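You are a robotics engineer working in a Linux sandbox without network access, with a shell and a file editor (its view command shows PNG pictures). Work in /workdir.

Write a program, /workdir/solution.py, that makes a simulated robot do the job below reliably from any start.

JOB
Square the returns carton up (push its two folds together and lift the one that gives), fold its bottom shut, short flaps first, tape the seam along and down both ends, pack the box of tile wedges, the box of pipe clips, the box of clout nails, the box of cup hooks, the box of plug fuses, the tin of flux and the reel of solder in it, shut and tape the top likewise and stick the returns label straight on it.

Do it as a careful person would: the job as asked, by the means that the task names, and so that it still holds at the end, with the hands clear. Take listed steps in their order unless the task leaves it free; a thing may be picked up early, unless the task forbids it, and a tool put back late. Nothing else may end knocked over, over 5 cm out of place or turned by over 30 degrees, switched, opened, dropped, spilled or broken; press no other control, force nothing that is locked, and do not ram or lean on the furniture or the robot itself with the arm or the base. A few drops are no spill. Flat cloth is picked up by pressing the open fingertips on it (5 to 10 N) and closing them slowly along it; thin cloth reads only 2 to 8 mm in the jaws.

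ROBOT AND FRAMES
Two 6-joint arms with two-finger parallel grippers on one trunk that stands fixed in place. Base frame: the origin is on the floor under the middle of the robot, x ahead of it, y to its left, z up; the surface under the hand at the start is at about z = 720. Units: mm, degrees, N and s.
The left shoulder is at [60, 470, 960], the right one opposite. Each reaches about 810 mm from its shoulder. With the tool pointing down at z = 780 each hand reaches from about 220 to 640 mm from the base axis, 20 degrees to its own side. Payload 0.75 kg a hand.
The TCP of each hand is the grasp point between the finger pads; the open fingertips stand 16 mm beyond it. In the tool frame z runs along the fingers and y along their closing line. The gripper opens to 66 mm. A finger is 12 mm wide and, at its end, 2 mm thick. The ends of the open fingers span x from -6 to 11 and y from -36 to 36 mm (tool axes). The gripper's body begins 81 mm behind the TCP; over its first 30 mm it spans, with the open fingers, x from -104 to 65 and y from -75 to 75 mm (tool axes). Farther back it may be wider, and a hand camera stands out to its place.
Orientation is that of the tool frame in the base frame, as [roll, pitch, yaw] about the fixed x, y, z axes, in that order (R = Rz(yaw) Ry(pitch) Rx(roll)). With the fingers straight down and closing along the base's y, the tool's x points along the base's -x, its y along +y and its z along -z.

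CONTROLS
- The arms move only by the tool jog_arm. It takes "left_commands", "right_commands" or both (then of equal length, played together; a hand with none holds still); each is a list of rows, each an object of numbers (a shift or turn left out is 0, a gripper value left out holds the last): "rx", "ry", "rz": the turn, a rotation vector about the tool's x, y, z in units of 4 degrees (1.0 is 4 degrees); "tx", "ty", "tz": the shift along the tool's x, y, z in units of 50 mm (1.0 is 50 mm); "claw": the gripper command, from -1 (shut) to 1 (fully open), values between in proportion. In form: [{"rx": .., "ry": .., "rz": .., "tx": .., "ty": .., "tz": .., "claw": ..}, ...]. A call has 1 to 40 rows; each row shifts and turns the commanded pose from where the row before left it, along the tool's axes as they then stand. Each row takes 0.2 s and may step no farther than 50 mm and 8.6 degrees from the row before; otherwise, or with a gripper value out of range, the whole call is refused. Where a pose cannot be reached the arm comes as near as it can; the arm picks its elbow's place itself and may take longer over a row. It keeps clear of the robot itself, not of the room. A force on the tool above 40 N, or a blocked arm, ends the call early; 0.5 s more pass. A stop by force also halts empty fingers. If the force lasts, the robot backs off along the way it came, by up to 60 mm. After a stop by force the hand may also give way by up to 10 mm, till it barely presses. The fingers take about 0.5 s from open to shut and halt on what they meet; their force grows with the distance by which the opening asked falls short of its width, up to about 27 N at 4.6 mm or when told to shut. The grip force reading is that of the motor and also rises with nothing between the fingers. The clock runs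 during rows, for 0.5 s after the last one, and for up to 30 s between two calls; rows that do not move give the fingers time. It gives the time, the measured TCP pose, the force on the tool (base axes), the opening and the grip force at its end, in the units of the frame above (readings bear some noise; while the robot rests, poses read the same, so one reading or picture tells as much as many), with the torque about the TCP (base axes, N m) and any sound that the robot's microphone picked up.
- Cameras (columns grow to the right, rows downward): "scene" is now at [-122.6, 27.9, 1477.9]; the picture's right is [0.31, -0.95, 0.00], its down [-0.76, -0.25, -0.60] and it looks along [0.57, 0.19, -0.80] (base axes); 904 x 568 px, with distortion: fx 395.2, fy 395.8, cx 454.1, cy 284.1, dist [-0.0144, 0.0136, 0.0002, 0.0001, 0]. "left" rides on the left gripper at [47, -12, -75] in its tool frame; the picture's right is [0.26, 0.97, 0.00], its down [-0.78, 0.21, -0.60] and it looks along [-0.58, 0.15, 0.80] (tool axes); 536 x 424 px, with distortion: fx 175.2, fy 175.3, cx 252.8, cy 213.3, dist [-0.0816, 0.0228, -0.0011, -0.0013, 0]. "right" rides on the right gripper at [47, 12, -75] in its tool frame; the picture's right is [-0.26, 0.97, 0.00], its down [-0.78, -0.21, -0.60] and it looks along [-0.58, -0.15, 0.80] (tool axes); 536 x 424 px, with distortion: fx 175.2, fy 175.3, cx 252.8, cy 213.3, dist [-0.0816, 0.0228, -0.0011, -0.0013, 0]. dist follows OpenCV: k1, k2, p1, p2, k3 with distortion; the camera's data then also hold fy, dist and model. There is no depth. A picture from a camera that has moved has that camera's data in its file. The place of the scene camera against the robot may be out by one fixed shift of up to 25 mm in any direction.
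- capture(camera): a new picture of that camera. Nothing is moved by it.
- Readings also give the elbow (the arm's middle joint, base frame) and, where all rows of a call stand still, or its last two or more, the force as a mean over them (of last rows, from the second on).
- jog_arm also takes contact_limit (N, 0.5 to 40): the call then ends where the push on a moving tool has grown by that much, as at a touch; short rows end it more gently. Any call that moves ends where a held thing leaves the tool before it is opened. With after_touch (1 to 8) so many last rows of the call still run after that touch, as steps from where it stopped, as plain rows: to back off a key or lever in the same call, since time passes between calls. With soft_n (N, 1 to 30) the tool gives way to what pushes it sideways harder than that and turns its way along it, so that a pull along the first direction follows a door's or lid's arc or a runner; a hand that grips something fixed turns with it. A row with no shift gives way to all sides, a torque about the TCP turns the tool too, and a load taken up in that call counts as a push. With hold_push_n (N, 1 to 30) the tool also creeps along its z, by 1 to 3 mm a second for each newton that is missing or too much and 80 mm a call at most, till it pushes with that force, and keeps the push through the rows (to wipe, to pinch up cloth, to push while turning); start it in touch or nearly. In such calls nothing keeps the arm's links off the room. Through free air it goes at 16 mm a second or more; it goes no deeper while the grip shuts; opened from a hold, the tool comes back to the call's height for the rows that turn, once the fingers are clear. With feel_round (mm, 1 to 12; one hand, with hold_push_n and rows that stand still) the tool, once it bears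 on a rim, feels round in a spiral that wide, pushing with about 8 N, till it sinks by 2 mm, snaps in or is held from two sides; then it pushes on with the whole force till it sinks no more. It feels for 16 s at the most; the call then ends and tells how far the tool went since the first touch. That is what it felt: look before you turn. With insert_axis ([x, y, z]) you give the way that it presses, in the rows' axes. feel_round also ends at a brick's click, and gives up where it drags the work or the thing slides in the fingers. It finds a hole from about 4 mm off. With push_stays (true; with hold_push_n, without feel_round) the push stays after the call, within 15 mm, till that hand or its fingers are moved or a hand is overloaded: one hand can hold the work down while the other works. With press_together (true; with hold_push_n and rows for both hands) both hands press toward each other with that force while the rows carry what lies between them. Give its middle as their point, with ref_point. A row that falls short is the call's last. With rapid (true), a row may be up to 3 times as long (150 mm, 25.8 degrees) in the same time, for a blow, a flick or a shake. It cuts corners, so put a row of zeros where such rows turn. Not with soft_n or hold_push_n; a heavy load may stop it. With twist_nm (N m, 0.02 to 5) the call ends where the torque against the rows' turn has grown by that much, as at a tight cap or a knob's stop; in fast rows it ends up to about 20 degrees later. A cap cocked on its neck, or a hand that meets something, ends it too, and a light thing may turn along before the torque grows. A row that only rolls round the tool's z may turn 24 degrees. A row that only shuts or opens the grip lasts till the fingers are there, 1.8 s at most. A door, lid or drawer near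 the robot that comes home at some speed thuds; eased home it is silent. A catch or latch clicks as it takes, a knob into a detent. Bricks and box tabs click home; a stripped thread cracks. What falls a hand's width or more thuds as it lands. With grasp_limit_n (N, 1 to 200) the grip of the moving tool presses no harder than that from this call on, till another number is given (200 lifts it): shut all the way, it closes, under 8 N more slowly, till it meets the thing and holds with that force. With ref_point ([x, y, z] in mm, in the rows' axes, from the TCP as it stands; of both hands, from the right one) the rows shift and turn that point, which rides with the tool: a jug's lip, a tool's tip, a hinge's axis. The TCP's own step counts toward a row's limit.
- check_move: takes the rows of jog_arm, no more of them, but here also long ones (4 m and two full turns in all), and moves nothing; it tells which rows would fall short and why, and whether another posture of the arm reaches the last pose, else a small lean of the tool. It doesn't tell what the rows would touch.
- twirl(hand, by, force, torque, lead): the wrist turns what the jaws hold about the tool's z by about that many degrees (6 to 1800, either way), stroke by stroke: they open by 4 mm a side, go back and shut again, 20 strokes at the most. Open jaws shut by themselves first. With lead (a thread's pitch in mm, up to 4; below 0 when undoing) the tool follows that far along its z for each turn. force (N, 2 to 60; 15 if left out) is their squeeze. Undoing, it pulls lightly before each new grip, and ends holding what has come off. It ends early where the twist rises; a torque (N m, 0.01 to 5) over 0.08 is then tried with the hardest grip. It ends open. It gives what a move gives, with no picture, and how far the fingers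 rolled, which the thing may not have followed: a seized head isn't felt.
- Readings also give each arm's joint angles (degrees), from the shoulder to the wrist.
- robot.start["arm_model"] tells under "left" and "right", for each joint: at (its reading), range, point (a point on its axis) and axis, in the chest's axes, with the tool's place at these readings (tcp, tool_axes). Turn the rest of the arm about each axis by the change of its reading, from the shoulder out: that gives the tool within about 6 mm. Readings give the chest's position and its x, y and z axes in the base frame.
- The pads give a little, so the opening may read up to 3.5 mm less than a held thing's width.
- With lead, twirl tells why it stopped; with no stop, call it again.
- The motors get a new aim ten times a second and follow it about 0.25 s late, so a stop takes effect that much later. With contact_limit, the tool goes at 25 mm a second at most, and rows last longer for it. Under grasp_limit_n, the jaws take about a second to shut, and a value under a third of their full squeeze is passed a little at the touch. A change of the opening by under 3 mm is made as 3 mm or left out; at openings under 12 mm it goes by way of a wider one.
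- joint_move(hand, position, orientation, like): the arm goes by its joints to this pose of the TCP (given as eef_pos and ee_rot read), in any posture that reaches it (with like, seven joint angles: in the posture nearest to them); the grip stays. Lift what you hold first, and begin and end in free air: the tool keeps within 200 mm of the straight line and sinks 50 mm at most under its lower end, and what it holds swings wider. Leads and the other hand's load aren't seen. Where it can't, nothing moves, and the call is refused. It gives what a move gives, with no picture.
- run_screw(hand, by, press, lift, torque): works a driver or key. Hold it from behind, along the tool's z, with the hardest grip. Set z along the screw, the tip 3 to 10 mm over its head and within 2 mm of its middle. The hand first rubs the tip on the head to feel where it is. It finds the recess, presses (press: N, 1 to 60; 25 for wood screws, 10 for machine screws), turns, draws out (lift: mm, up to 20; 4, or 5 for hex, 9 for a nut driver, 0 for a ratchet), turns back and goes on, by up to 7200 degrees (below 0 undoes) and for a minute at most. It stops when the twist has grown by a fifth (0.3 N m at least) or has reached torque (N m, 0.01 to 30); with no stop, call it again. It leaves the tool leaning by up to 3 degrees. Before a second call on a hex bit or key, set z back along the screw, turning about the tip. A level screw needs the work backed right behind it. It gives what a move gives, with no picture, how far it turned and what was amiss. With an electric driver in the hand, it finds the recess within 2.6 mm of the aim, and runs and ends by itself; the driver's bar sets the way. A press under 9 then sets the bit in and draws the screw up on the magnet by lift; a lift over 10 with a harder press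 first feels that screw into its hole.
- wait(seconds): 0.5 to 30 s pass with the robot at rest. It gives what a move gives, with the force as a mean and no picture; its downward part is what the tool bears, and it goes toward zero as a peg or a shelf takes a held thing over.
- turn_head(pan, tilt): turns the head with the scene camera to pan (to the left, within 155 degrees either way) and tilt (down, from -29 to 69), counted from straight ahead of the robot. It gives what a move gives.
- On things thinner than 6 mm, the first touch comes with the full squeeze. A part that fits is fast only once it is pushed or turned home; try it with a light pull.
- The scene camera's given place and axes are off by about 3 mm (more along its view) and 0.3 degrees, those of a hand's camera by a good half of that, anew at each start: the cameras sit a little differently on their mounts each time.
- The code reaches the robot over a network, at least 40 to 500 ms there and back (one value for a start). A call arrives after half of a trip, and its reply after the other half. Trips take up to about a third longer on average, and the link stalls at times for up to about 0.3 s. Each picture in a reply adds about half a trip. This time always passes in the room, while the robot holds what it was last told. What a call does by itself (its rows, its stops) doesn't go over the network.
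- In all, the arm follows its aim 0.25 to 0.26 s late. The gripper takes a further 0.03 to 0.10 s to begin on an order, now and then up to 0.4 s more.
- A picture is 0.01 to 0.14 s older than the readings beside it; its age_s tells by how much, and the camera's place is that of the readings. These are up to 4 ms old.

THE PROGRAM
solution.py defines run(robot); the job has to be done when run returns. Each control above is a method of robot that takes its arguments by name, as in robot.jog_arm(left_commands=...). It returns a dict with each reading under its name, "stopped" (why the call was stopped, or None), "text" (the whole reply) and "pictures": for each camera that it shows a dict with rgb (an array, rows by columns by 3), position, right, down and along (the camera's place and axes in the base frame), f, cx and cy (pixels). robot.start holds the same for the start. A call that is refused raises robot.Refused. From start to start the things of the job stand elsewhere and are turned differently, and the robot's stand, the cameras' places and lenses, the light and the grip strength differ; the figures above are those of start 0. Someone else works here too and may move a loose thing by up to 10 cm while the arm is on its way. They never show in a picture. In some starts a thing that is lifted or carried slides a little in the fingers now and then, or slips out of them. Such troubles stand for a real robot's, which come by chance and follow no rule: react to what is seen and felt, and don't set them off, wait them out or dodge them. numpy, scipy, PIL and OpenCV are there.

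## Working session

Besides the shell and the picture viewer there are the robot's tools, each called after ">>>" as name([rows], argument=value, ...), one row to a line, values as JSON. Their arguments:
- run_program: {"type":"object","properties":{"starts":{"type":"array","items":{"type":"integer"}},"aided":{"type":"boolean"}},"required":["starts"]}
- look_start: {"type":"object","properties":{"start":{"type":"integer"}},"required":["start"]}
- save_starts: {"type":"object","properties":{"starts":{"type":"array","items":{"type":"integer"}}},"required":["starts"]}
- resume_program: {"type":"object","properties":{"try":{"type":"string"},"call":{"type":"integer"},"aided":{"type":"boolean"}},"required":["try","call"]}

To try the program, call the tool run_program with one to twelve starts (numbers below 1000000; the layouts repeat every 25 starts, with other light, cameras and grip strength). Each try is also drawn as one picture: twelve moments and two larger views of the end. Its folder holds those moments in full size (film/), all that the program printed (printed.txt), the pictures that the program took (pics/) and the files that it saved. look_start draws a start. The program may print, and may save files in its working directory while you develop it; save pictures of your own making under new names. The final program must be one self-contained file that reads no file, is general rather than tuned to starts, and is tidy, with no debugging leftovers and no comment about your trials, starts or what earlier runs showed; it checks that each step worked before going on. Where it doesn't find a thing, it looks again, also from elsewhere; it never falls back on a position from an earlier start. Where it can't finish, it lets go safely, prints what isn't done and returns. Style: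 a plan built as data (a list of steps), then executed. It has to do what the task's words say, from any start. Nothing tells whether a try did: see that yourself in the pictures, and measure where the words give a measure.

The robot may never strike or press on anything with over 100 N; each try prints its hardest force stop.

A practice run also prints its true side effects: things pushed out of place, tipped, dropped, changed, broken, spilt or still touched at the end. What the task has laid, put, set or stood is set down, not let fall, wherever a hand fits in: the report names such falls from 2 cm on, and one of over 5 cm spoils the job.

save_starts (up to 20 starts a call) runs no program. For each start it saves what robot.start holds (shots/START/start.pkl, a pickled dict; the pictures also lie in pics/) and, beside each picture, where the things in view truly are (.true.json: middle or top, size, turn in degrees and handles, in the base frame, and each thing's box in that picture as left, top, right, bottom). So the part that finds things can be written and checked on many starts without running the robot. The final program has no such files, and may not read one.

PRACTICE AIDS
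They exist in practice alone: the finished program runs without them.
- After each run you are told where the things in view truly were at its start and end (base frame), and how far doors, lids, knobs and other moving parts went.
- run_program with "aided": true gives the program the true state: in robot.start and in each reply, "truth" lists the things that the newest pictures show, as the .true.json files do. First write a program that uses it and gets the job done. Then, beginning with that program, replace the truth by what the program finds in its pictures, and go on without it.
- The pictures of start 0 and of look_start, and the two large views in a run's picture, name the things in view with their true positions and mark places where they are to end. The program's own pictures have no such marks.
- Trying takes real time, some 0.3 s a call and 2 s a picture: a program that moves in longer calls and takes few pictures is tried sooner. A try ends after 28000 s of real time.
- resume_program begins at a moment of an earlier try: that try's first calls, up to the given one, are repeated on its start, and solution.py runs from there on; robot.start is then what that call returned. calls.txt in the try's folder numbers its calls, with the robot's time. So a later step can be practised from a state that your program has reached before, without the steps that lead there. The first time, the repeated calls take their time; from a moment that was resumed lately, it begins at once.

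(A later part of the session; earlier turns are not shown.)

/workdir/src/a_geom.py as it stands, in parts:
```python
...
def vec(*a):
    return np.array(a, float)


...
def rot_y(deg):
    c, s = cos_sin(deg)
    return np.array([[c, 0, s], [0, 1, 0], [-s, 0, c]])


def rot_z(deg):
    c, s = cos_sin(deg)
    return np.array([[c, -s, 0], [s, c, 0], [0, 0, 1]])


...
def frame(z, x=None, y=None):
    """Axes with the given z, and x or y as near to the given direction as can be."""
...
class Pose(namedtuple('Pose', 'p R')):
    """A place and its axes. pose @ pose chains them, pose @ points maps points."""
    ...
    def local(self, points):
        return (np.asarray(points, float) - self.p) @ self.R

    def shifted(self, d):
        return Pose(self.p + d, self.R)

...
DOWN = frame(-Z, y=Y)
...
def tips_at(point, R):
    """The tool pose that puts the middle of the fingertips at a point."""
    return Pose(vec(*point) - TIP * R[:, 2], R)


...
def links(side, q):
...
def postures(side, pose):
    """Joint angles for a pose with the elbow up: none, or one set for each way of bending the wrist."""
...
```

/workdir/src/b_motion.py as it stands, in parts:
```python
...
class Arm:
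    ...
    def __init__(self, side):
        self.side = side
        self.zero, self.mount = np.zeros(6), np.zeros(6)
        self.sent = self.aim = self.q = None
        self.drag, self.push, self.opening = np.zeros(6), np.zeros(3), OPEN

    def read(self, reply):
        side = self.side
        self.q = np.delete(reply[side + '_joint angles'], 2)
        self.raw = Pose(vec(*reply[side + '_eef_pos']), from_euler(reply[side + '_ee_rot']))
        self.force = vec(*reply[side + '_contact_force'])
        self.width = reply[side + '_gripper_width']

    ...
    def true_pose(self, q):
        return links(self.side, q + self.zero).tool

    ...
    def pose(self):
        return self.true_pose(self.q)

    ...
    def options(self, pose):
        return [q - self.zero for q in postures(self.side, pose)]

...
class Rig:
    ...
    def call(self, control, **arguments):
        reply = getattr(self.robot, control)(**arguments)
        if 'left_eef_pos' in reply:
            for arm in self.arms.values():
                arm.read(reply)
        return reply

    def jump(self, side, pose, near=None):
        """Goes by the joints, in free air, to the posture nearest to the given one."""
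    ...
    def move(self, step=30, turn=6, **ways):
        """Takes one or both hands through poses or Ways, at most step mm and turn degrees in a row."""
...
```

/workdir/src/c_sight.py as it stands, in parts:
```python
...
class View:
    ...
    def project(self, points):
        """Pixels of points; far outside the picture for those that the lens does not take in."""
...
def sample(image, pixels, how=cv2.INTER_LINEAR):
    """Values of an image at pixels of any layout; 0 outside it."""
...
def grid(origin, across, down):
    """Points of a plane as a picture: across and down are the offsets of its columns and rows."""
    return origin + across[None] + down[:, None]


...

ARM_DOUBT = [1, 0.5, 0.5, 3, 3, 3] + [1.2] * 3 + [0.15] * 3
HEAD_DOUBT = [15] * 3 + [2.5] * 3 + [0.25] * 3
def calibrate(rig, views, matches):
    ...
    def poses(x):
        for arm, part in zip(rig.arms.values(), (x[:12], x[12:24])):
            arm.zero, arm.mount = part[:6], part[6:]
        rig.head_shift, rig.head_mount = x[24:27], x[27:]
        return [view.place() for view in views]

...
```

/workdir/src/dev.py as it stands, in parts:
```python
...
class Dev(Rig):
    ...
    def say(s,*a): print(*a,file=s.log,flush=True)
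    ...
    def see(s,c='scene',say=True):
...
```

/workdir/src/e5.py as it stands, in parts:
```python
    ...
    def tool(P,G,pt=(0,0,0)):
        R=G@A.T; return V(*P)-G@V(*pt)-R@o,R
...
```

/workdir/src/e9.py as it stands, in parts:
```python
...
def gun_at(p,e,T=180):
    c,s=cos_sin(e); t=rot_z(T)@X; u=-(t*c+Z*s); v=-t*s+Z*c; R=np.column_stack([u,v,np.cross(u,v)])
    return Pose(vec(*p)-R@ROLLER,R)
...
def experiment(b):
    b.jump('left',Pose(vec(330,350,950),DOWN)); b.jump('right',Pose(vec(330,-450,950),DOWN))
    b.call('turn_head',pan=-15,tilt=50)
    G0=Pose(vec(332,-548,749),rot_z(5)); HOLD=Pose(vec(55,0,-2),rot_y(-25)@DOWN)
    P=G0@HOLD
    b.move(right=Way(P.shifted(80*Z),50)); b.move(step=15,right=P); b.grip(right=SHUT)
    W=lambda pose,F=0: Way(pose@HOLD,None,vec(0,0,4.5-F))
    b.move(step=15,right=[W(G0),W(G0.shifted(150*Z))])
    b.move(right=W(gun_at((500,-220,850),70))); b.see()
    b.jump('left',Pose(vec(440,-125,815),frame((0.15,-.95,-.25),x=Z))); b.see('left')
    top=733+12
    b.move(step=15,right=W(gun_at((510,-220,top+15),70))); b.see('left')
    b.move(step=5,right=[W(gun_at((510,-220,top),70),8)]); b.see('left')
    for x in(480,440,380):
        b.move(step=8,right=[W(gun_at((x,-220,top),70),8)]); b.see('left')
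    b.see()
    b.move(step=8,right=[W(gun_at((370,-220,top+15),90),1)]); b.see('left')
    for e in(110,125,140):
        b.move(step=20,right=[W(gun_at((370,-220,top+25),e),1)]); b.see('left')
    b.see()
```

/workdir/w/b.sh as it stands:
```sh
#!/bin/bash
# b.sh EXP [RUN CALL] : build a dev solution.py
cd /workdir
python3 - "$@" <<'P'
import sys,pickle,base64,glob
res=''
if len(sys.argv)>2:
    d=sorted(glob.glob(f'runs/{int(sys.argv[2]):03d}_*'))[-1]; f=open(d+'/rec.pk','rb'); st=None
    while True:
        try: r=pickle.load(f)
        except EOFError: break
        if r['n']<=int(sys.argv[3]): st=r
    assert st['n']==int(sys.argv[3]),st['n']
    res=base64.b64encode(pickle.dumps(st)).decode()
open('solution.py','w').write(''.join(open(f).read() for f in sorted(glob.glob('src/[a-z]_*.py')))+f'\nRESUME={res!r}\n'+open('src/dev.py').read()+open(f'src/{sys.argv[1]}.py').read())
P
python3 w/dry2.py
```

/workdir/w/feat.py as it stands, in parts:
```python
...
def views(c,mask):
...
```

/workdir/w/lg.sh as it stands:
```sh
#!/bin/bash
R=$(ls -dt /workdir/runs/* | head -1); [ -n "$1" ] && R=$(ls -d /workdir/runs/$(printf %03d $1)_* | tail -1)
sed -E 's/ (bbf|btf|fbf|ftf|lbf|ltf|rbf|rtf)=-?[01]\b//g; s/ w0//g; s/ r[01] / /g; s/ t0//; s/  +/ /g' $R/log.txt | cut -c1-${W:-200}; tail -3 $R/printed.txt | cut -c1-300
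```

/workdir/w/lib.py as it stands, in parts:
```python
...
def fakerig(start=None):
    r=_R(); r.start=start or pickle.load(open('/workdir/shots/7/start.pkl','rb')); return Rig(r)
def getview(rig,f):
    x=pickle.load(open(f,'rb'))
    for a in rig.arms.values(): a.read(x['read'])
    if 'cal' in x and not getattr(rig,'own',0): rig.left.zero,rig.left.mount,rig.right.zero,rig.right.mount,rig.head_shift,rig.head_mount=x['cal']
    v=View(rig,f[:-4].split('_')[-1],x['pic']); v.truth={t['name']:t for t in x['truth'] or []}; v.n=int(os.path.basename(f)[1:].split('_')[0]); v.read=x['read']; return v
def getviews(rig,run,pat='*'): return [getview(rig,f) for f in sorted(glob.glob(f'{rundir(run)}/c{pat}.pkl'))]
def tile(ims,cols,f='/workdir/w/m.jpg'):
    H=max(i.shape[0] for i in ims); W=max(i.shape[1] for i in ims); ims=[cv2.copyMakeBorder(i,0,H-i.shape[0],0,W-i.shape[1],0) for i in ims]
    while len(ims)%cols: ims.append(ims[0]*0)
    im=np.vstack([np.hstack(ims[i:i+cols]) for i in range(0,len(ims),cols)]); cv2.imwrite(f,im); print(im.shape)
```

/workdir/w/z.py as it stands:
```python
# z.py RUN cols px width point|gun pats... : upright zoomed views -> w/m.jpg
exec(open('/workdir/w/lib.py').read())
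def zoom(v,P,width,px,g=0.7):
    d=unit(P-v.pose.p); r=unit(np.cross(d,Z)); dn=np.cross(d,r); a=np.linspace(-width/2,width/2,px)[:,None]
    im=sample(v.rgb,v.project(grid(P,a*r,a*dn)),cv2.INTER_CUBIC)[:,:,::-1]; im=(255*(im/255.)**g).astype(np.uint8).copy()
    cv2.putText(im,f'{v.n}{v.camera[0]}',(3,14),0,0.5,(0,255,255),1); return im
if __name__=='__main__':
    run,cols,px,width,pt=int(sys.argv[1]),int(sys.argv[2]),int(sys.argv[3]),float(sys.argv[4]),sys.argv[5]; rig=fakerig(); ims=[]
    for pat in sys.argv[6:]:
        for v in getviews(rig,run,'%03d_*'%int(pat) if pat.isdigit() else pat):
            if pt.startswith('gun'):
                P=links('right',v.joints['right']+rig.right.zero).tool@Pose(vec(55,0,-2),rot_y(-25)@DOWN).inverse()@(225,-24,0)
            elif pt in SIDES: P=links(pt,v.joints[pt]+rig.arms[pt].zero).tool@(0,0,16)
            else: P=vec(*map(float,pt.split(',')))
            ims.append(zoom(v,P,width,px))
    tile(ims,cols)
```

```bash
cd /workdir; w/lg.sh | sed -E 's/C 390,-75,722 y-90//; s/ (bw=178|lw=2|rw=2)//g' | grep -v '^ \[[0-9]*[lrs]\] *$' | tail -22; python3 w/z.py 23 4 300 150 gun '*left'
```

```text
10 jump L 439,-126,815 e -1,-1,0 F -3,4,2 w66
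 [11l] gun 503,-216,1005 t91 h455,-216,1087
12 R 480,-218,942 e -1,0,1 F -1,0,-2 w22
 [13l] gun 512,-216,914 t91 h466,-217,997
14 R 479,-219,922 e -2,-1,-3 F -2,-1,5 w22
 [15l] gun 511,-217,895 t90 h464,-217,977
16 R 448,-218,923 e -2,0,-3 F 4,1,-3 w22
 [17l] gun 481,-216,895 t90 h433,-216,977
18 R 408,-219,923 e -2,-1,-3 F 4,0,-3 w22
 [19l] gun 440,-216,895 t90 h392,-216,977
20 R 352,-219,923 e 2,-1,-3 F 4,1,-2 w22
 [21l] gun 384,-217,895 t90 h335,-217,977
 [22s] gun 384,-217,895 t90 h335,-217,977
23 R 404,-220,940 e 0,-2,0 F -3,0,-3 w22
 [24l] gun 425,-218,905 t90 h409,-218,998
25 R 463,-218,927 e -1,0,0 F -4,-1,-4 w22
 [26l] gun 471,-215,888 t90 h487,-216,982
27 R 501,-219,898 e 0,-1,1 F -5,0,-2 w22
 [28l] gun 499,-218,860 t90 h538,-218,947
29 R 531,-219,862 e 1,-1,3 F -5,-1,-2 w22
 [30l] gun 519,-216,826 t90 h579,-217,901
 [31s] gun 519,-216,826 t90 h579,-217,901
(900, 1200, 3)
```

View /workdir/w/m.jpg

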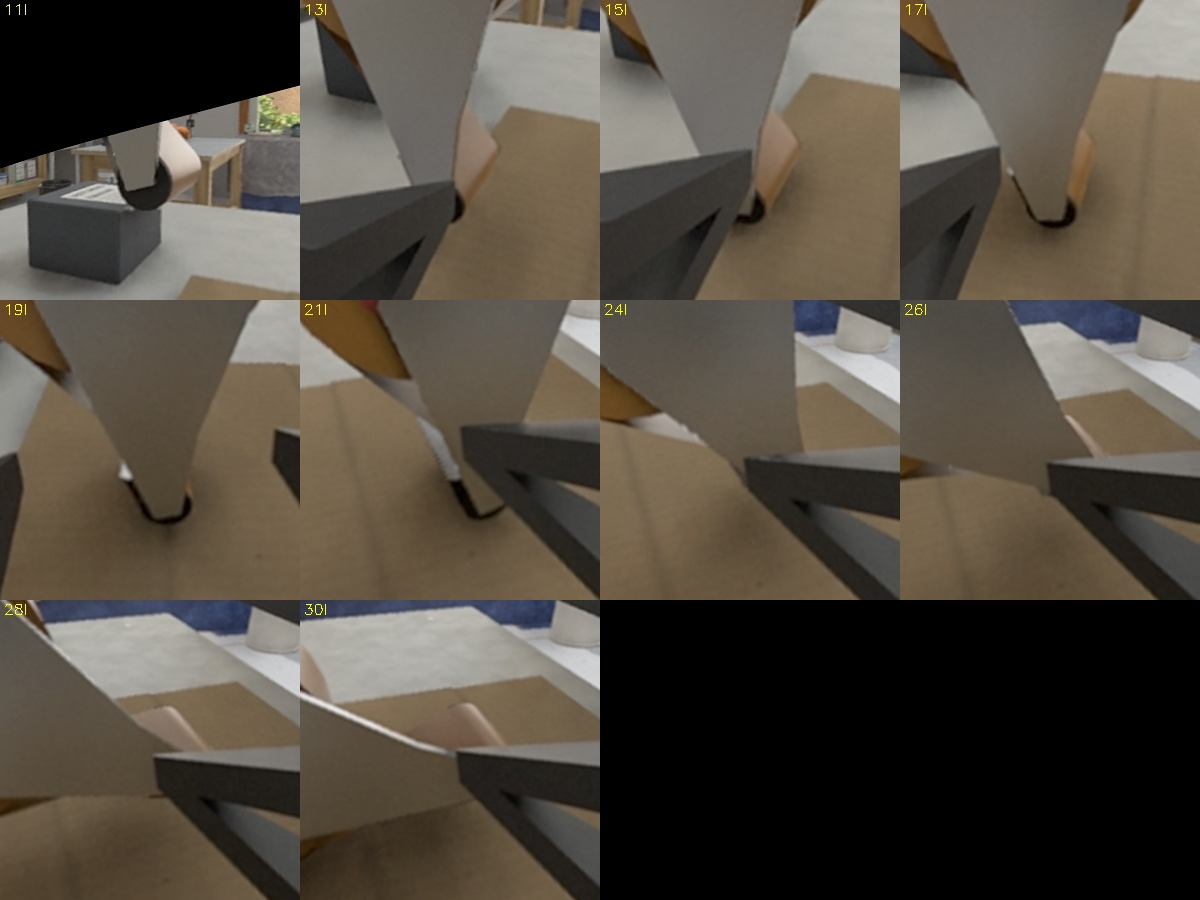

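```bash
cd /workdir; cat > src/e10.py <<'P'
def experiment(b):
    b.jump('left',Pose(vec(330,350,950),DOWN)); b.jump('right',Pose(vec(500,-550,900),DOWN))
    G0=Pose(vec(332,-548,749),rot_z(5))
    def cam(p,z,x):
        R=frame(z,x=x); return G0@Pose(vec(*p)-R@vec(47,12,-75),R)
    for p,z,x in(((228,-30,125),-Z,-X),((228,-30,95),-Z,-X),((205,-45,125),-Z,-X)):
        b.move(step=20,right=cam(p,z,x)); b.see('right')
    b.move(right=cam((205,-45,200),-Z,-X))
    for p,z,x in(((215,-130,75),(0,.75,-.66),Z),((215,75,75),(0,-.75,-.66),Z)):
        P=cam(p,z,x); b.jump('right',P.shifted(100*Z)); b.move(right=P); b.see('right'); b.move(right=P.shifted(100*Z))
P
w/b.sh e10
```

```text
   [8r]
9  R 594,-585,901 e 6,-2,27 r3 F 0,1,0 w66
10 jump R 546,-636,848 e 3,-2,9 r1 F 0,1,0 w66
   TROUBLE the right hand cannot reach [ 543. -635.  764.]
10  R 546,-636,848 e 3,-2,9 r1 F 0,1,0 w66
Traceback (most recent call last):
  File "<string>", line 566, in run
  File "<string>", line 577, in experiment
  File "<string>", line 550, in move
  File "<string>", line 317, in move
  File "<string>", line 300, in trace
  File "<string>", line 241, in solve
sol.OutOfReach: the right hand cannot reach [ 543. -635.  764.]

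   [11s]
```

>>> run_program(starts=[7], aided=true)

```text
start 7: the program ran to its end; ended at 13 s after 11 calls; force stops 0; side effects: none; picture: runs/024_start7/film.png
truly, at the start (base frame, mm): returns carton middle [390.0, -75.0, 722.0], turned -90.0 degrees; box of tile wedges middle [391.0, 173.0, 738.0], turned -16.0 degrees; returns carton inside top [345.0, -75.0, 808.0], turned -90.0 degrees; box of pipe clips middle [247.0, 144.0, 737.0], turned -10.0 degrees; box of clout nails middle [556.0, 247.0, 736.0], turned 45.0 degrees; box of cup hooks middle [244.0, 295.0, 734.0], turned -54.0 degrees; box of plug fuses middle [572.0, -89.0, 731.0], turned -177.0 degrees; tin of flux middle [621.0, 72.0, 737.0], turned -66.0 degrees; reel of solder middle [452.0, 312.0, 734.0], turned -78.0 degrees; returns label middle [615.0, -395.0, 795.0], turned -90.0 degrees; returns carton front bottom flap middle [296.0, -75.0, 722.0], turned to 0.0 degrees (shut 90.0, open 0.0); returns carton left bottom flap middle [300.0, -40.0, 729.0], turned to 0.0 degrees (shut 90.0, open 0.0); returns carton left wall middle [390.0, -40.0, 729.0], turned to 2.0 degrees (shut 90.0, open 0.0); returns carton back bottom flap middle [296.0, -245.0, 732.0], turned to 0.0 degrees (shut 90.0, open 0.0); returns carton back wall middle [390.0, -245.0, 732.0], turned to 178.0 degrees (shut 90.0, open 0.0); returns carton left top flap middle [480.0, -40.0, 729.0], turned to 0.0 degrees (shut 90.0, open 0.0)
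truly, at the end (base frame, mm): returns carton middle [390.0, -75.0, 722.0], turned -90.0 degrees; box of tile wedges middle [391.0, 173.0, 738.0], turned -16.0 degrees; returns carton inside top [345.0, -75.0, 808.0], turned -90.0 degrees; box of pipe clips middle [247.0, 144.0, 737.0], turned -10.0 degrees; box of clout nails middle [556.0, 247.0, 736.0], turned 45.0 degrees; box of cup hooks middle [244.0, 295.0, 734.0], turned -54.0 degrees; box of plug fuses middle [572.0, -89.0, 731.0], turned -177.0 degrees; tin of flux middle [621.0, 72.0, 737.0], turned -66.0 degrees; reel of solder middle [452.0, 312.0, 734.0], turned -78.0 degrees; returns label middle [615.0, -395.0, 795.0], turned -90.0 degrees; red tape gun middle [424.0, -523.0, 749.0], turned 5.0 degrees; label feeder middle [641.0, -395.0, 757.0], turned -90.0 degrees; returns carton right top flap middle [480.0, -280.0, 725.0], turned to -0.0 degrees (shut 90.0, open 0.0); returns carton right wall middle [390.0, -280.0, 725.0], turned to 2.0 degrees (shut 90.0, open 0.0); returns carton back top flap middle [484.0, -245.0, 732.0], turned to 0.0 degrees (shut 90.0, open 0.0); returns carton back wall middle [390.0, -245.0, 732.0], turned to 178.0 degrees (shut 90.0, open 0.0)
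truly, parts that move: returns carton front bottom flap turns from 90 (shut) to 0 (open) degrees: 0 at the start, 0 to 0 on the way, 0 at the end; returns carton left bottom flap turns from 90 (shut) to 0 (open) degrees: 0 at the start, 0 to 0 on the way, 0 at the end; returns carton left wall turns from 90 (shut) to 0 (open) degrees: 2 at the start, 2 to 2 on the way, 2 at the end; returns carton back bottom flap turns from 90 (shut) to 0 (open) degrees: 0 at the start, 0 to 0 on the way, 0 at the end; returns carton back wall turns from 90 (shut) to 0 (open) degrees: 178 at the start, 178 to 178 on the way, 178 at the end; returns carton left top flap turns from 90 (shut) to 0 (open) degrees: 0 at the start, 0 to 0 on the way, 0 at the end; returns carton back top flap turns from 90 (shut) to 0 (open) degrees: 0 at the start, 0 to 0 on the way, 0 at the end; returns carton right top flap turns from 90 (shut) to 0 (open) degrees: -0 at the start, -0 to -0 on the way, -0 at the end
```

```bash
cd /workdir; python3 - <<'P'
exec(open('w/lib.py').read())
rig=fakerig(); V=getviews(rig,24,'*right'); G0=Pose(vec(332,-548,749),rot_z(5)); ims=[]
def plan(v,w,u0=170,u1=270,v0=-75,v1=25,s=6):
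    P=G0@grid(vec(0,0,w),np.arange(u0,u1,1/s)[:,None]*X,np.arange(v1,v0,-1/s)[:,None]*Y)
    im=(255*(sample(v.rgb,v.project(P),cv2.INTER_CUBIC)[:,:,::-1]/255.)**.6).astype(np.uint8).copy()
    for u in range(u0+10,u1,20): im[::6,int((u-u0)*s)]=(0,255,0); cv2.putText(im,str(u),(int((u-u0)*s),12),0,.4,(0,255,255))
    for x in range(v0+15,v1,20): im[int((v1-x)*s),::6]=(0,255,0); cv2.putText(im,str(x),(0,int((v1-x)*s)),0,.4,(0,255,255))
    c=G0.local(v.pose.p); cv2.circle(im,(int((c[0]-u0)*s),int((v1-c[1])*s)),4,(0,0,255),1); print(c); return im
tile([plan(v,24) for v in V[:3]]+[cv2.resize(V[1].rgb[:300,100:400,::-1],None,fx=2,fy=2,interpolation=cv2.INTER_CUBIC)],2)
P
```

```text
[230.85 -28.24 126.53]
[232.5  -28.5   96.78]
[205.07 -43.96 127.56]
(1200, 1200, 3)
```

View /workdir/w/m.jpg

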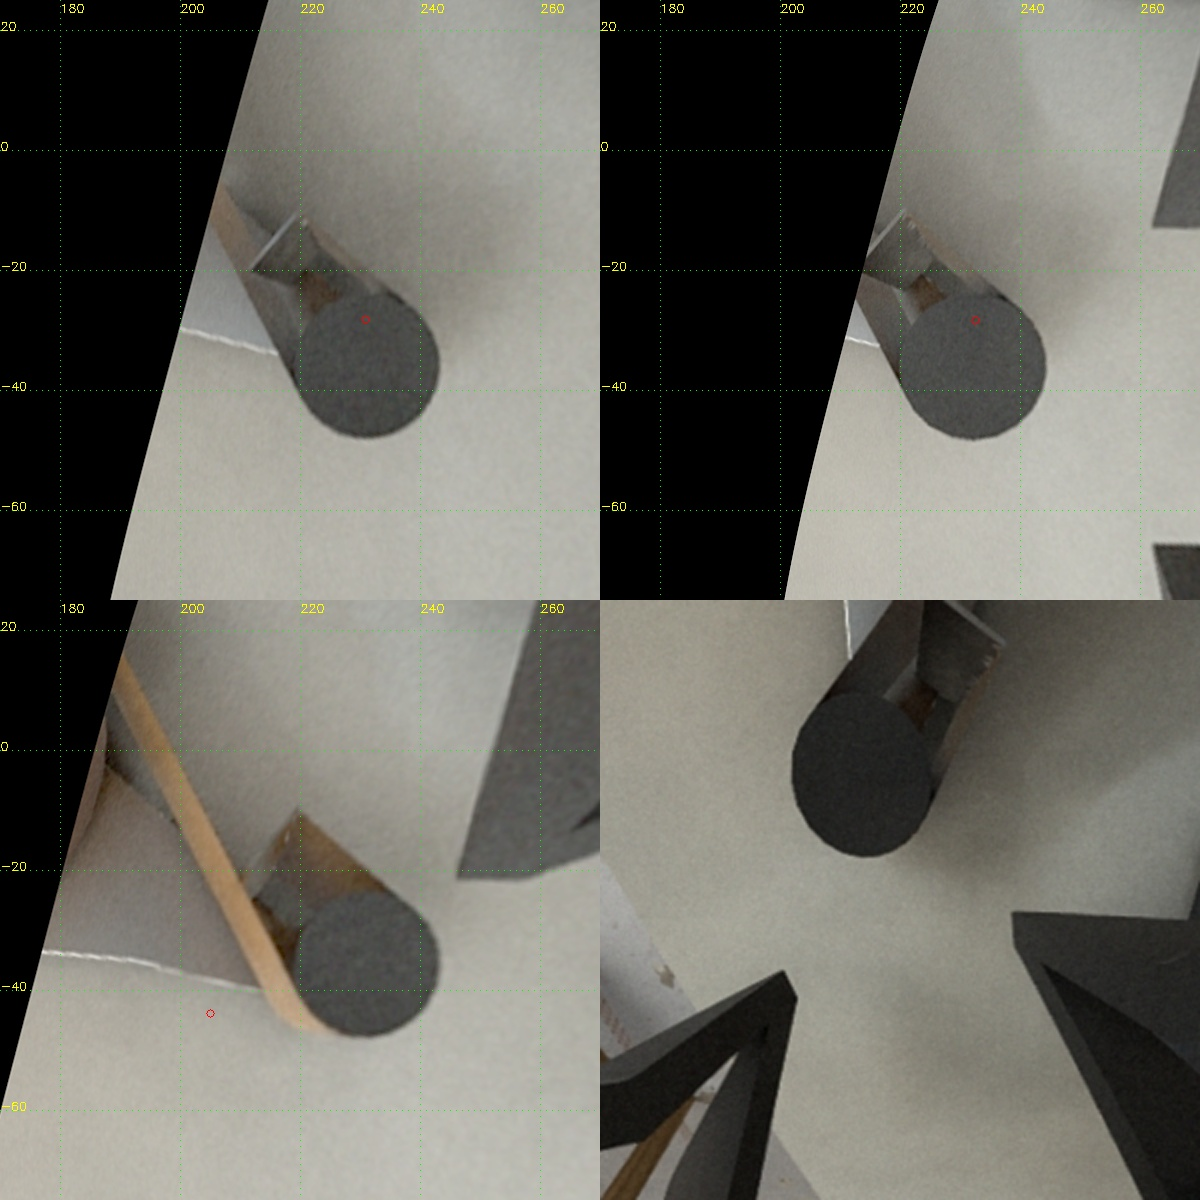

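```bash
cd /workdir; python3 - <<'P'
s=open('src/b_motion.py').read()
s=s.replace("self.zero, self.mount = np.zeros(6), np.zeros(6)","self.zero, self.base, self.mount = np.zeros(6), np.zeros(3), np.zeros(6)")
s=s.replace("return links(self.side, q + self.zero).tool","return links(self.side, q + self.zero).tool.shifted(self.base)")
s=s.replace("postures(self.side, pose)","postures(self.side, pose.shifted(-self.base))")
open('src/b_motion.py','w').write(s)
s=open('src/c_sight.py').read()
s=s.replace("[1, 0.5, 0.5, 3, 3, 3] + [1.2] * 3","[1, 0.5, 0.5, 3, 3, 3] + [1.5] * 3 + [1.2] * 3")
s=s.replace("""(x[:12], x[12:24])):
            arm.zero, arm.mount = part[:6], part[6:]
        rig.head_shift, rig.head_mount = x[24:27], x[27:]""","""(x[:15], x[15:30])):
            arm.zero, arm.base, arm.mount = part[:6], part[6:9], part[9:]
        rig.head_shift, rig.head_mount = x[30:33], x[33:]""")
open('src/c_sight.py','w').write(s)
s=open('src/dev.py').read()
s=s.replace(s[s.index("CALS="):s.index("I_=")],"""CALS={7:[[.78,.05,-.24,-2.77,2.01,-2.96],[1.6,0,-.3],[.26,.75,-1.16,.22,.24,.2],[1.06,.15,.33,-3.31,.6,2.2],[3.8,3.3,1.3],[2.19,1.86,.54,-.06,.04,.02],[-9.5,-1,-11.8],[1.07,2.17,1.06,-.17,-.17,.11]]}
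def setcal(s,c): s.left.zero,s.left.base,s.left.mount,s.right.zero,s.right.base,s.right.mount,s.head_shift,s.head_mount=[np.array(x,float) for x in c]
def getcal(s): return [s.left.zero,s.left.base,s.left.mount,s.right.zero,s.right.base,s.right.mount,s.head_shift,s.head_mount]
""")
open('src/dev.py','w').write(s)
s=open('w/lib.py').read()
s=s.replace("rig.left.zero,rig.left.mount,rig.right.zero,rig.right.mount,","rig.left.zero,rig.left.base,rig.left.mount,rig.right.zero,rig.right.base,rig.right.mount,")
open('w/lib.py','w').write(s)
s=open('w/z.py').read()
s=s.replace("links('right',v.joints['right']+rig.right.zero).tool","rig.right.true_pose(v.joints['right'])").replace("links(pt,v.joints[pt]+rig.arms[pt].zero).tool","rig.arms[pt].true_pose(v.joints[pt])")
open('w/z.py','w').write(s)
s=open('src/e9.py').read()
s=s[:s.index("    b.move(right=W(gun_at((500,-220,850)")]+'''    b.move(right=W(gun_at((450,-60,850),70))); b.see()
    b.jump('left',Pose(vec(430,60,815),frame((0.1,-.9,-.4),x=-Z))); b.see('left')
    top=732+12; x=440
    for e,F,dwell in((70,14,3),(50,8,3),(30,6,3),(95,14,3),(115,10,3)):
        b.say('e',e,F)
        b.move(right=W(gun_at((x,-60,top+12),e)))
        b.move(step=5,right=[W(gun_at((x,-60,top),e),F)]); b.call('wait',seconds=dwell); b.see('left')
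        b.move(step=3,right=[W(gun_at((x-25,-60,top),e),F)]); b.see('left')
        b.move(step=5,right=[W(gun_at((x-30,-60,top+15),e),0)]); b.see('left')
    b.see()
'''
open('src/e9.py','w').write(s)
P
w/b.sh e9
```

```text
dry ok
```

>>> run_program(starts=[7], aided=true)

```text
start 7: the program ran to its end; ended at 85 s after 52 calls; force stops 0; side effects: returns gun is still touched; picture: runs/025_start7/film.png
truly, at the start (base frame, mm): returns carton middle [390.0, -75.0, 722.0], turned -90.0 degrees; box of tile wedges middle [391.0, 173.0, 738.0], turned -16.0 degrees; returns carton inside top [345.0, -75.0, 808.0], turned -90.0 degrees; box of pipe clips middle [247.0, 144.0, 737.0], turned -10.0 degrees; box of clout nails middle [556.0, 247.0, 736.0], turned 45.0 degrees; box of cup hooks middle [244.0, 295.0, 734.0], turned -54.0 degrees; box of plug fuses middle [572.0, -89.0, 731.0], turned -177.0 degrees; tin of flux middle [621.0, 72.0, 737.0], turned -66.0 degrees; reel of solder middle [452.0, 312.0, 734.0], turned -78.0 degrees; returns label middle [615.0, -395.0, 795.0], turned -90.0 degrees; returns carton front bottom flap middle [296.0, -75.0, 722.0], turned to 0.0 degrees (shut 90.0, open 0.0); returns carton left bottom flap middle [300.0, -40.0, 729.0], turned to 0.0 degrees (shut 90.0, open 0.0); returns carton left wall middle [390.0, -40.0, 729.0], turned to 2.0 degrees (shut 90.0, open 0.0); returns carton back bottom flap middle [296.0, -245.0, 732.0], turned to 0.0 degrees (shut 90.0, open 0.0); returns carton back wall middle [390.0, -245.0, 732.0], turned to 178.0 degrees (shut 90.0, open 0.0); returns carton left top flap middle [480.0, -40.0, 729.0], turned to 0.0 degrees (shut 90.0, open 0.0)
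truly, at the end (base frame, mm): returns carton middle [370.0, -80.0, 722.0], turned -83.0 degrees; box of tile wedges middle [391.0, 173.0, 738.0], turned -16.0 degrees; returns carton inside top [326.0, -86.0, 808.0], turned -83.0 degrees; box of pipe clips middle [247.0, 144.0, 737.0], turned -10.0 degrees; box of clout nails middle [556.0, 247.0, 736.0], turned 45.0 degrees; box of cup hooks middle [244.0, 295.0, 734.0], turned -54.0 degrees; box of plug fuses middle [572.0, -89.0, 731.0], turned -177.0 degrees; tin of flux middle [621.0, 72.0, 737.0], turned -66.0 degrees; reel of solder middle [452.0, 312.0, 734.0], turned -78.0 degrees; returns label middle [615.0, -395.0, 795.0], turned -90.0 degrees; red tape gun middle [514.0, -50.0, 859.0], turned 150.0 degrees; returns carton left top flap middle [455.0, -34.0, 728.0], turned to 0.2 degrees (shut 90.0, open 0.0); returns carton left wall middle [366.0, -46.0, 729.0], turned to 2.0 degrees (shut 90.0, open 0.0); returns carton front top flap middle [463.0, -69.0, 722.0], turned to 0.1 degrees (shut 90.0, open 0.0); returns carton left bottom flap middle [277.0, -57.0, 729.0], turned to 0.0 degrees (shut 90.0, open 0.0); returns carton front bottom flap middle [277.0, -92.0, 722.0], turned to 0.0 degrees (shut 90.0, open 0.0)
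truly, parts that move: returns carton front bottom flap turns from 90 (shut) to 0 (open) degrees: 0 at the start, 0 to 0 on the way, 0 at the end; returns carton left bottom flap turns from 90 (shut) to 0 (open) degrees: 0 at the start, 0 to 0 on the way, 0 at the end; returns carton left wall turns from 90 (shut) to 0 (open) degrees: 2 at the start, 2 to 2 on the way, 2 at the end; returns carton back bottom flap turns from 90 (shut) to 0 (open) degrees: 0 at the start, 0 to 0 on the way, 0 at the end; returns carton back wall turns from 90 (shut) to 0 (open) degrees: 178 at the start, 178 to 178 on the way, 178 at the end; returns carton left top flap turns from 90 (shut) to 0 (open) degrees: 0 at the start, 0 to 0.3 on the way, 0.2 at the end; returns carton back top flap turns from 90 (shut) to 0 (open) degrees: 0 at the start, 0 to 0 on the way, 0 at the end; returns carton front top flap turns from 90 (shut) to 0 (open) degrees: 0 at the start, 0 to 0.1 on the way, 0.1 at the end
```

```bash
cd /workdir; w/lg.sh | sed -E 's/C 390,-75,722 y-90//; s/ (bw=178|lw=2|rw=2)//g' | grep -v '^ \[[0-9]*[lrs]\] *$' | tail -38; python3 w/z.py 25 6 210 130 gun '*left'
```

```text
 [15l]  gun 440,-49,891 t103 h391,-71,970
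16 R 386,-60,927 e 1,-2,2 r2 F 3,1,7 w22
 [17l]  gun 420,-52,891 t103 h369,-75,968
18 R 378,-59,935 e -3,-1,-4 F 3,1,-7 w22
 [19l]  gun 410,-51,898 t103 h363,-74,978
e 50 8
20 R 349,-56,916 e -1,2,1 F 1,1,-1 w22
21 R 346,-57,902 e -4,1,-2 r2 F -1,0,6 w22
 [23l]  gun 390,-49,880 t100 h316,-72,935
24 R 324,-58,903 e -1,0,-1 r2 F 3,3,-2 w22
 [25l]  gun 368,-50,880 t100 h294,-73,935
26 R 320,-59,916 e 0,-1,-3 F 2,2,-8 w22
 [27l]  gun 363,-51,890 t101 h292,-73,949
e 30 6
28 R 302,-57,877 e 1,1,2 F 0,-1,-2 w22
29 R 299,-60,861 e -2,-2,-3 F -2,0,2 w22
 [31l]  gun 348,-51,853 t96 h260,-74,881
32 R 275,-60,861 e -1,-2,-2 F 2,3,-5 w22
 [33l]  gun 324,-52,854 t96 h236,-74,882
34 R 271,-59,877 e 0,-1,-2 F 2,2,-10 w22
 [35l]  gun 320,-51,867 t97 h233,-73,898
e 95 14
36 R 490,-59,934 e 0,-1,2 F -5,-2,-2 w22
37 R 497,-62,922 e 7,-4,2 r3 F 3,-2,13 w22
 [39l]  gun 510,-54,875 t105 h503,-78,967
40 R 472,-65,924 e 8,-7,3 F 8,3,5 w22
 [41l]  gun 487,-56,878 t105 h476,-80,969
42 R 457,-58,932 e -2,0,-3 F 5,3,-6 w22
 [43l] C 386,-77,722 y-89 gun 471,-49,886 t104 h462,-72,978
e 115 10
44 R 548,-61,907 e 1,-3,3 F -7,-3,-4 w22
45 R 551,-65,894 e 5,-7,1 r3 F 3,0,6 w22
 [47l] C 386,-77,722 y-89 gun 547,-57,846 t103 h573,-81,934
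48 R 530,-67,894 e 8,-9,1 r3 F 10,2,3 w22
 [49l] C 378,-80,722 y-86 gun 527,-59,846 t103 h551,-84,935
50 R 517,-58,906 e 0,0,-1 F 7,2,-7 w22
 [51l] C 370,-80,722 y-83 gun 514,-50,858 t103 h538,-73,948
 [52s] C 370,-80,722 y-83 gun 514,-50,859 t103 h538,-73,948
(630, 1260, 3)
```

View /workdir/w/m.jpg

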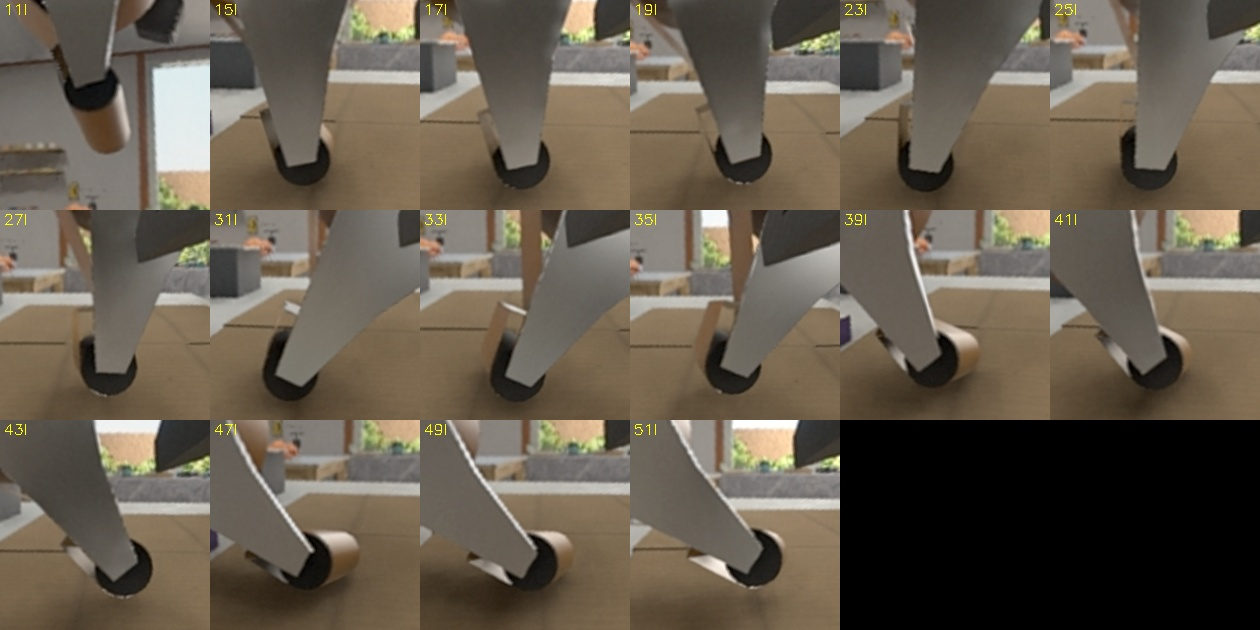

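```bash
cd /workdir; w/lg.sh | sed -E 's/C 390,-75,722 y-90//; s/ (bw=178|lw=2|rw=2)//g' | grep -v '^ \[[0-9]*[lrs]\] *$' | sed -n 5,14p; python3 w/z.py 25 3 420 110 440,-50,738 41 43 47 49 51 52
```

```text
6 grip R 385,-544,747 e -1,-1,0 F -3,1,3 w22
7 R 386,-543,897 e -1,0,0 F 2,0,-8 w22
8 R 417,-59,1031 e -3,-1,1 F -3,-2,-4 w22
 [9s]  gun 449,-50,994 t102 h403,-72,1074
10 jump L 428,58,815 e -2,-2,0 F -2,2,2 w66
 [11l]  gun 450,-50,995 t102 h403,-71,1075
e 70 14
12 R 409,-59,938 e -2,-1,1 F 1,0,-2 w22
13 R 407,-56,928 e -3,2,3 F -2,0,15 w22
 [15l]  gun 440,-49,891 t103 h391,-71,970
(840, 1260, 3)
```

View /workdir/w/m.jpg

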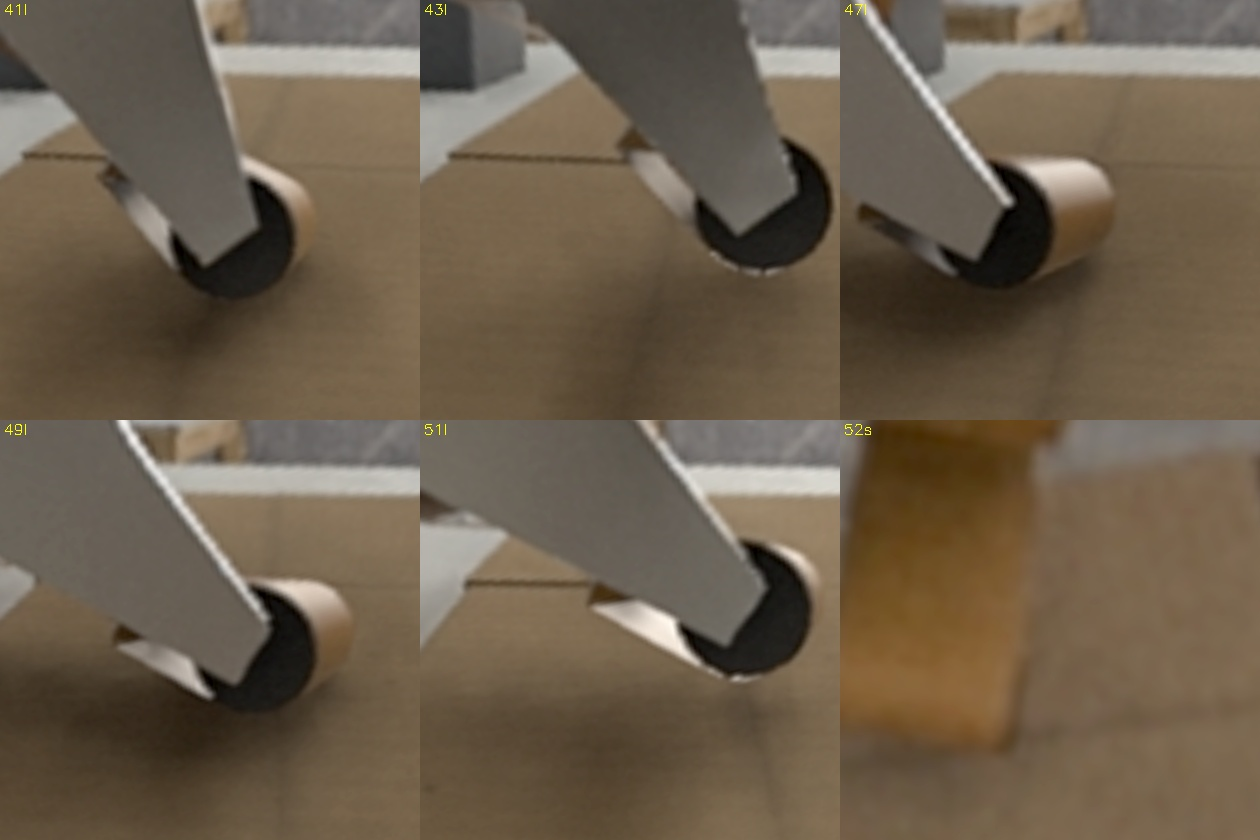

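```bash
cd /workdir
python3 - <<'P'
s=open('src/e9.py').read()
s=s.replace("HOLD=Pose(vec(55,0,-2),rot_y(-25)@DOWN)","HOLD=tips_at((60,0,-22),rot_y(-32)@DOWN)")
s=s.replace("((70,14,3),(50,8,3),(30,6,3),(95,14,3),(115,10,3))","((70,8,1),(70,16,3),(50,10,3),(90,14,3),(110,10,3),(122,8,3))")
s=s.replace("W(G0.shifted(150*Z))])","W(G0.shifted(150*Z))]); b.see()")
s=s.replace("F)]); b.see('left')\n        b.move(step=5,right=[W(gun_at((x-30","F)])\n        b.move(step=5,right=[W(gun_at((x-30")
open('src/e9.py','w').write(s)
s=open('w/z.py').read()
s=s.replace("Pose(vec(55,0,-2),rot_y(-25)@DOWN)","tips_at((60,0,-22),rot_y(-32)@DOWN)")
open('w/z.py','w').write(s)
P
w/b.sh e9
```

```text
46  R 506,-48,955 e 1,4,35 r3 F 0,1,0 w66
   [47l]
e 122 8
   TROUBLE the right hand cannot reach [566. -52. 894.]
47  R 506,-48,955 e 1,4,35 r3 F 0,1,0 w66
Traceback (most recent call last):
  File "<string>", line 566, in run
  File "<string>", line 589, in experiment
  File "<string>", line 550, in move
  File "<string>", line 317, in move
  File "<string>", line 300, in trace
  File "<string>", line 241, in solve
sol.OutOfReach: the right hand cannot reach [566. -52. 894.]

   [48s]
```

>>> run_program(starts=[7], aided=true)

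```text
start 7: the program ran to its end; ended at 82 s after 48 calls; force stops 0; side effects: returns gun is still touched; picture: runs/026_start7/film.png
truly, at the start (base frame, mm): returns carton middle [390.0, -75.0, 722.0], turned -90.0 degrees; box of tile wedges middle [391.0, 173.0, 738.0], turned -16.0 degrees; returns carton inside top [345.0, -75.0, 808.0], turned -90.0 degrees; box of pipe clips middle [247.0, 144.0, 737.0], turned -10.0 degrees; box of clout nails middle [556.0, 247.0, 736.0], turned 45.0 degrees; box of cup hooks middle [244.0, 295.0, 734.0], turned -54.0 degrees; box of plug fuses middle [572.0, -89.0, 731.0], turned -177.0 degrees; tin of flux middle [621.0, 72.0, 737.0], turned -66.0 degrees; reel of solder middle [452.0, 312.0, 734.0], turned -78.0 degrees; returns label middle [615.0, -395.0, 795.0], turned -90.0 degrees; returns carton front bottom flap middle [296.0, -75.0, 722.0], turned to 0.0 degrees (shut 90.0, open 0.0); returns carton left bottom flap middle [300.0, -40.0, 729.0], turned to 0.0 degrees (shut 90.0, open 0.0); returns carton left wall middle [390.0, -40.0, 729.0], turned to 2.0 degrees (shut 90.0, open 0.0); returns carton back bottom flap middle [296.0, -245.0, 732.0], turned to 0.0 degrees (shut 90.0, open 0.0); returns carton back wall middle [390.0, -245.0, 732.0], turned to 178.0 degrees (shut 90.0, open 0.0); returns carton left top flap middle [480.0, -40.0, 729.0], turned to 0.0 degrees (shut 90.0, open 0.0)
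truly, at the end (base frame, mm): returns carton middle [377.0, -78.0, 722.0], turned -90.0 degrees; box of tile wedges middle [391.0, 173.0, 738.0], turned -16.0 degrees; returns carton inside top [333.0, -78.0, 808.0], turned -90.0 degrees; box of pipe clips middle [247.0, 144.0, 737.0], turned -10.0 degrees; box of clout nails middle [556.0, 247.0, 736.0], turned 45.0 degrees; box of cup hooks middle [244.0, 295.0, 734.0], turned -54.0 degrees; box of plug fuses middle [572.0, -89.0, 731.0], turned -177.0 degrees; tin of flux middle [621.0, 72.0, 737.0], turned -66.0 degrees; reel of solder middle [452.0, 312.0, 734.0], turned -78.0 degrees; returns label middle [615.0, -395.0, 795.0], turned -90.0 degrees; red tape gun middle [504.0, -57.0, 871.0], turned -176.0 degrees; returns carton left top flap middle [467.0, -43.0, 728.0], turned to 0.2 degrees (shut 90.0, open 0.0); returns carton left wall middle [377.0, -43.0, 729.0], turned to 2.0 degrees (shut 90.0, open 0.0); returns carton front top flap middle [471.0, -78.0, 722.0], turned to 0.1 degrees (shut 90.0, open 0.0); returns carton left bottom flap middle [287.0, -43.0, 729.0], turned to 0.0 degrees (shut 90.0, open 0.0); returns carton front bottom flap middle [283.0, -79.0, 722.0], turned to 0.0 degrees (shut 90.0, open 0.0)
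truly, parts that move: returns carton front bottom flap turns from 90 (shut) to 0 (open) degrees: 0 at the start, 0 to 0 on the way, 0 at the end; returns carton left bottom flap turns from 90 (shut) to 0 (open) degrees: 0 at the start, 0 to 0 on the way, 0 at the end; returns carton left wall turns from 90 (shut) to 0 (open) degrees: 2 at the start, 2 to 2 on the way, 2 at the end; returns carton back bottom flap turns from 90 (shut) to 0 (open) degrees: 0 at the start, 0 to 0 on the way, 0 at the end; returns carton back wall turns from 90 (shut) to 0 (open) degrees: 178 at the start, 178 to 178 on the way, 178 at the end; returns carton left top flap turns from 90 (shut) to 0 (open) degrees: 0 at the start, 0 to 0.3 on the way, 0.2 at the end; returns carton back top flap turns from 90 (shut) to 0 (open) degrees: 0 at the start, 0 to 0 on the way, 0 at the end; returns carton front top flap turns from 90 (shut) to 0 (open) degrees: 0 at the start, 0 to 0.1 on the way, 0.1 at the end
```

```bash
cd /workdir; w/lg.sh | sed -E 's/C 390,-75,722 y-90//; s/ (bw=178|lw=2|rw=2)//g' | grep -v '^ \[[0-9]*[lrs]\] *$' | tail -n +4; python3 w/z.py 26 6 210 130 gun '*left'
```

```text
5 R 383,-544,741 e -1,0,1 F -1,0,2 w50
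6 grip R 383,-544,740 e 0,0,0 F -1,0,2 w22
7 R 383,-544,890 e -1,0,0 F 2,0,-7 w22
 [8s]  gun 424,-524,896 t4 h332,-548,902
9 R 418,-51,1035 e -1,1,1 F -3,-2,-4 w22
 [10s]  gun 450,-53,996 t95 h404,-61,1078
11 jump L 427,58,815 e -3,-2,0 F -2,2,2 w66
 [12l]  gun 451,-53,996 t95 h404,-61,1079
e 70 8
13 R 408,-52,942 e -1,-1,2 F 2,0,-2 w22
14 R 406,-49,932 e -3,2,4 F -3,0,11 w22
 [16l]  gun 440,-53,893 t94 h391,-60,974
17 R 386,-53,931 e 2,-1,3 F 4,3,0 w22
18 R 377,-52,940 e -2,0,-3 F 3,2,-7 w22
 [19l]  gun 410,-55,900 t93 h363,-61,983
e 70 16
20 R 411,-52,942 e 2,0,2 F -3,-3,-3 w22
21 R 408,-50,931 e -2,2,3 F -1,0,15 w22
 [23l]  gun 440,-53,893 t93 h390,-59,973
24 R 384,-53,929 e 0,-1,1 r3 F 4,2,7 w22
25 R 377,-52,937 e -2,-1,-6 r2 F 2,1,-8 w22
 [26l]  gun 409,-58,898 t92 h362,-61,981
e 50 10
27 R 350,-51,922 e 2,1,4 F 0,-1,-2 w22
28 R 346,-51,906 e -2,0,-1 r2 F -2,2,6 w22
 [30l]  gun 391,-55,881 t90 h315,-60,938
31 R 323,-54,904 e 0,-2,-2 r2 F 3,4,-1 w22
32 R 317,-53,919 e -1,-1,-2 F 3,3,-8 w22
 [33l]  gun 361,-58,892 t91 h288,-61,954
e 90 14
34 R 477,-53,941 e 3,-2,2 F -3,-3,-4 w22
35 R 479,-51,929 e 5,0,1 r3 F 5,2,16 w22
 [37l]  gun 495,-56,883 t92 h481,-59,977
38 R 450,-53,929 e 1,-1,1 r2 F 5,3,8 w22
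39 R 443,-51,940 e -1,1,-2 F 5,3,-6 w22
 [40l]  gun 459,-58,894 t89 h444,-57,988
e 110 10
41 R 536,-53,920 e 2,-2,3 F -6,-4,-4 w22
42 R 539,-55,903 e 4,-4,-2 r3 F 4,1,6 w22
 [44l]  gun 537,-63,854 t88 h557,-61,947
45 R 517,-60,905 e 8,-8,0 F 9,2,3 w22
46 R 504,-50,919 e -1,2,-1 F 6,2,-6 w22
 [47l] C 377,-78,722 y-90 gun 504,-57,871 t88 h522,-55,964
e 122 8
 TROUBLE the right hand cannot reach [566. -52. 894.]
47 R 504,-50,919 e -1,2,-1 F 6,2,-6 w22
^^^^^^^^^^^^^^^^^
 File "solution.py", line 317, in move
 rows = self.trace(ways, step, turn)
 File "solution.py", line 300, in trace
 new = {side: self.arms[side].solve(last[side].pose.toward(w.pose, f), joints[side])
 ~~~~~~~~~~~~~~~~~~~~~^^^^^^^^^^^^^^^^^^^^^^^^^^^^^^^^^^^^^^^^^^^^^^^^^
 File "solution.py", line 241, in solve
 raise OutOfReach(f'the {self.side} hand cannot reach {pose.p.round()}')
<run_path>.OutOfReach: the right hand cannot reach [566. -52. 894.]

 [48s] C 377,-78,722 y-90 gun 504,-57,871 t88 h521,-55,964
(420, 1260, 3)
```

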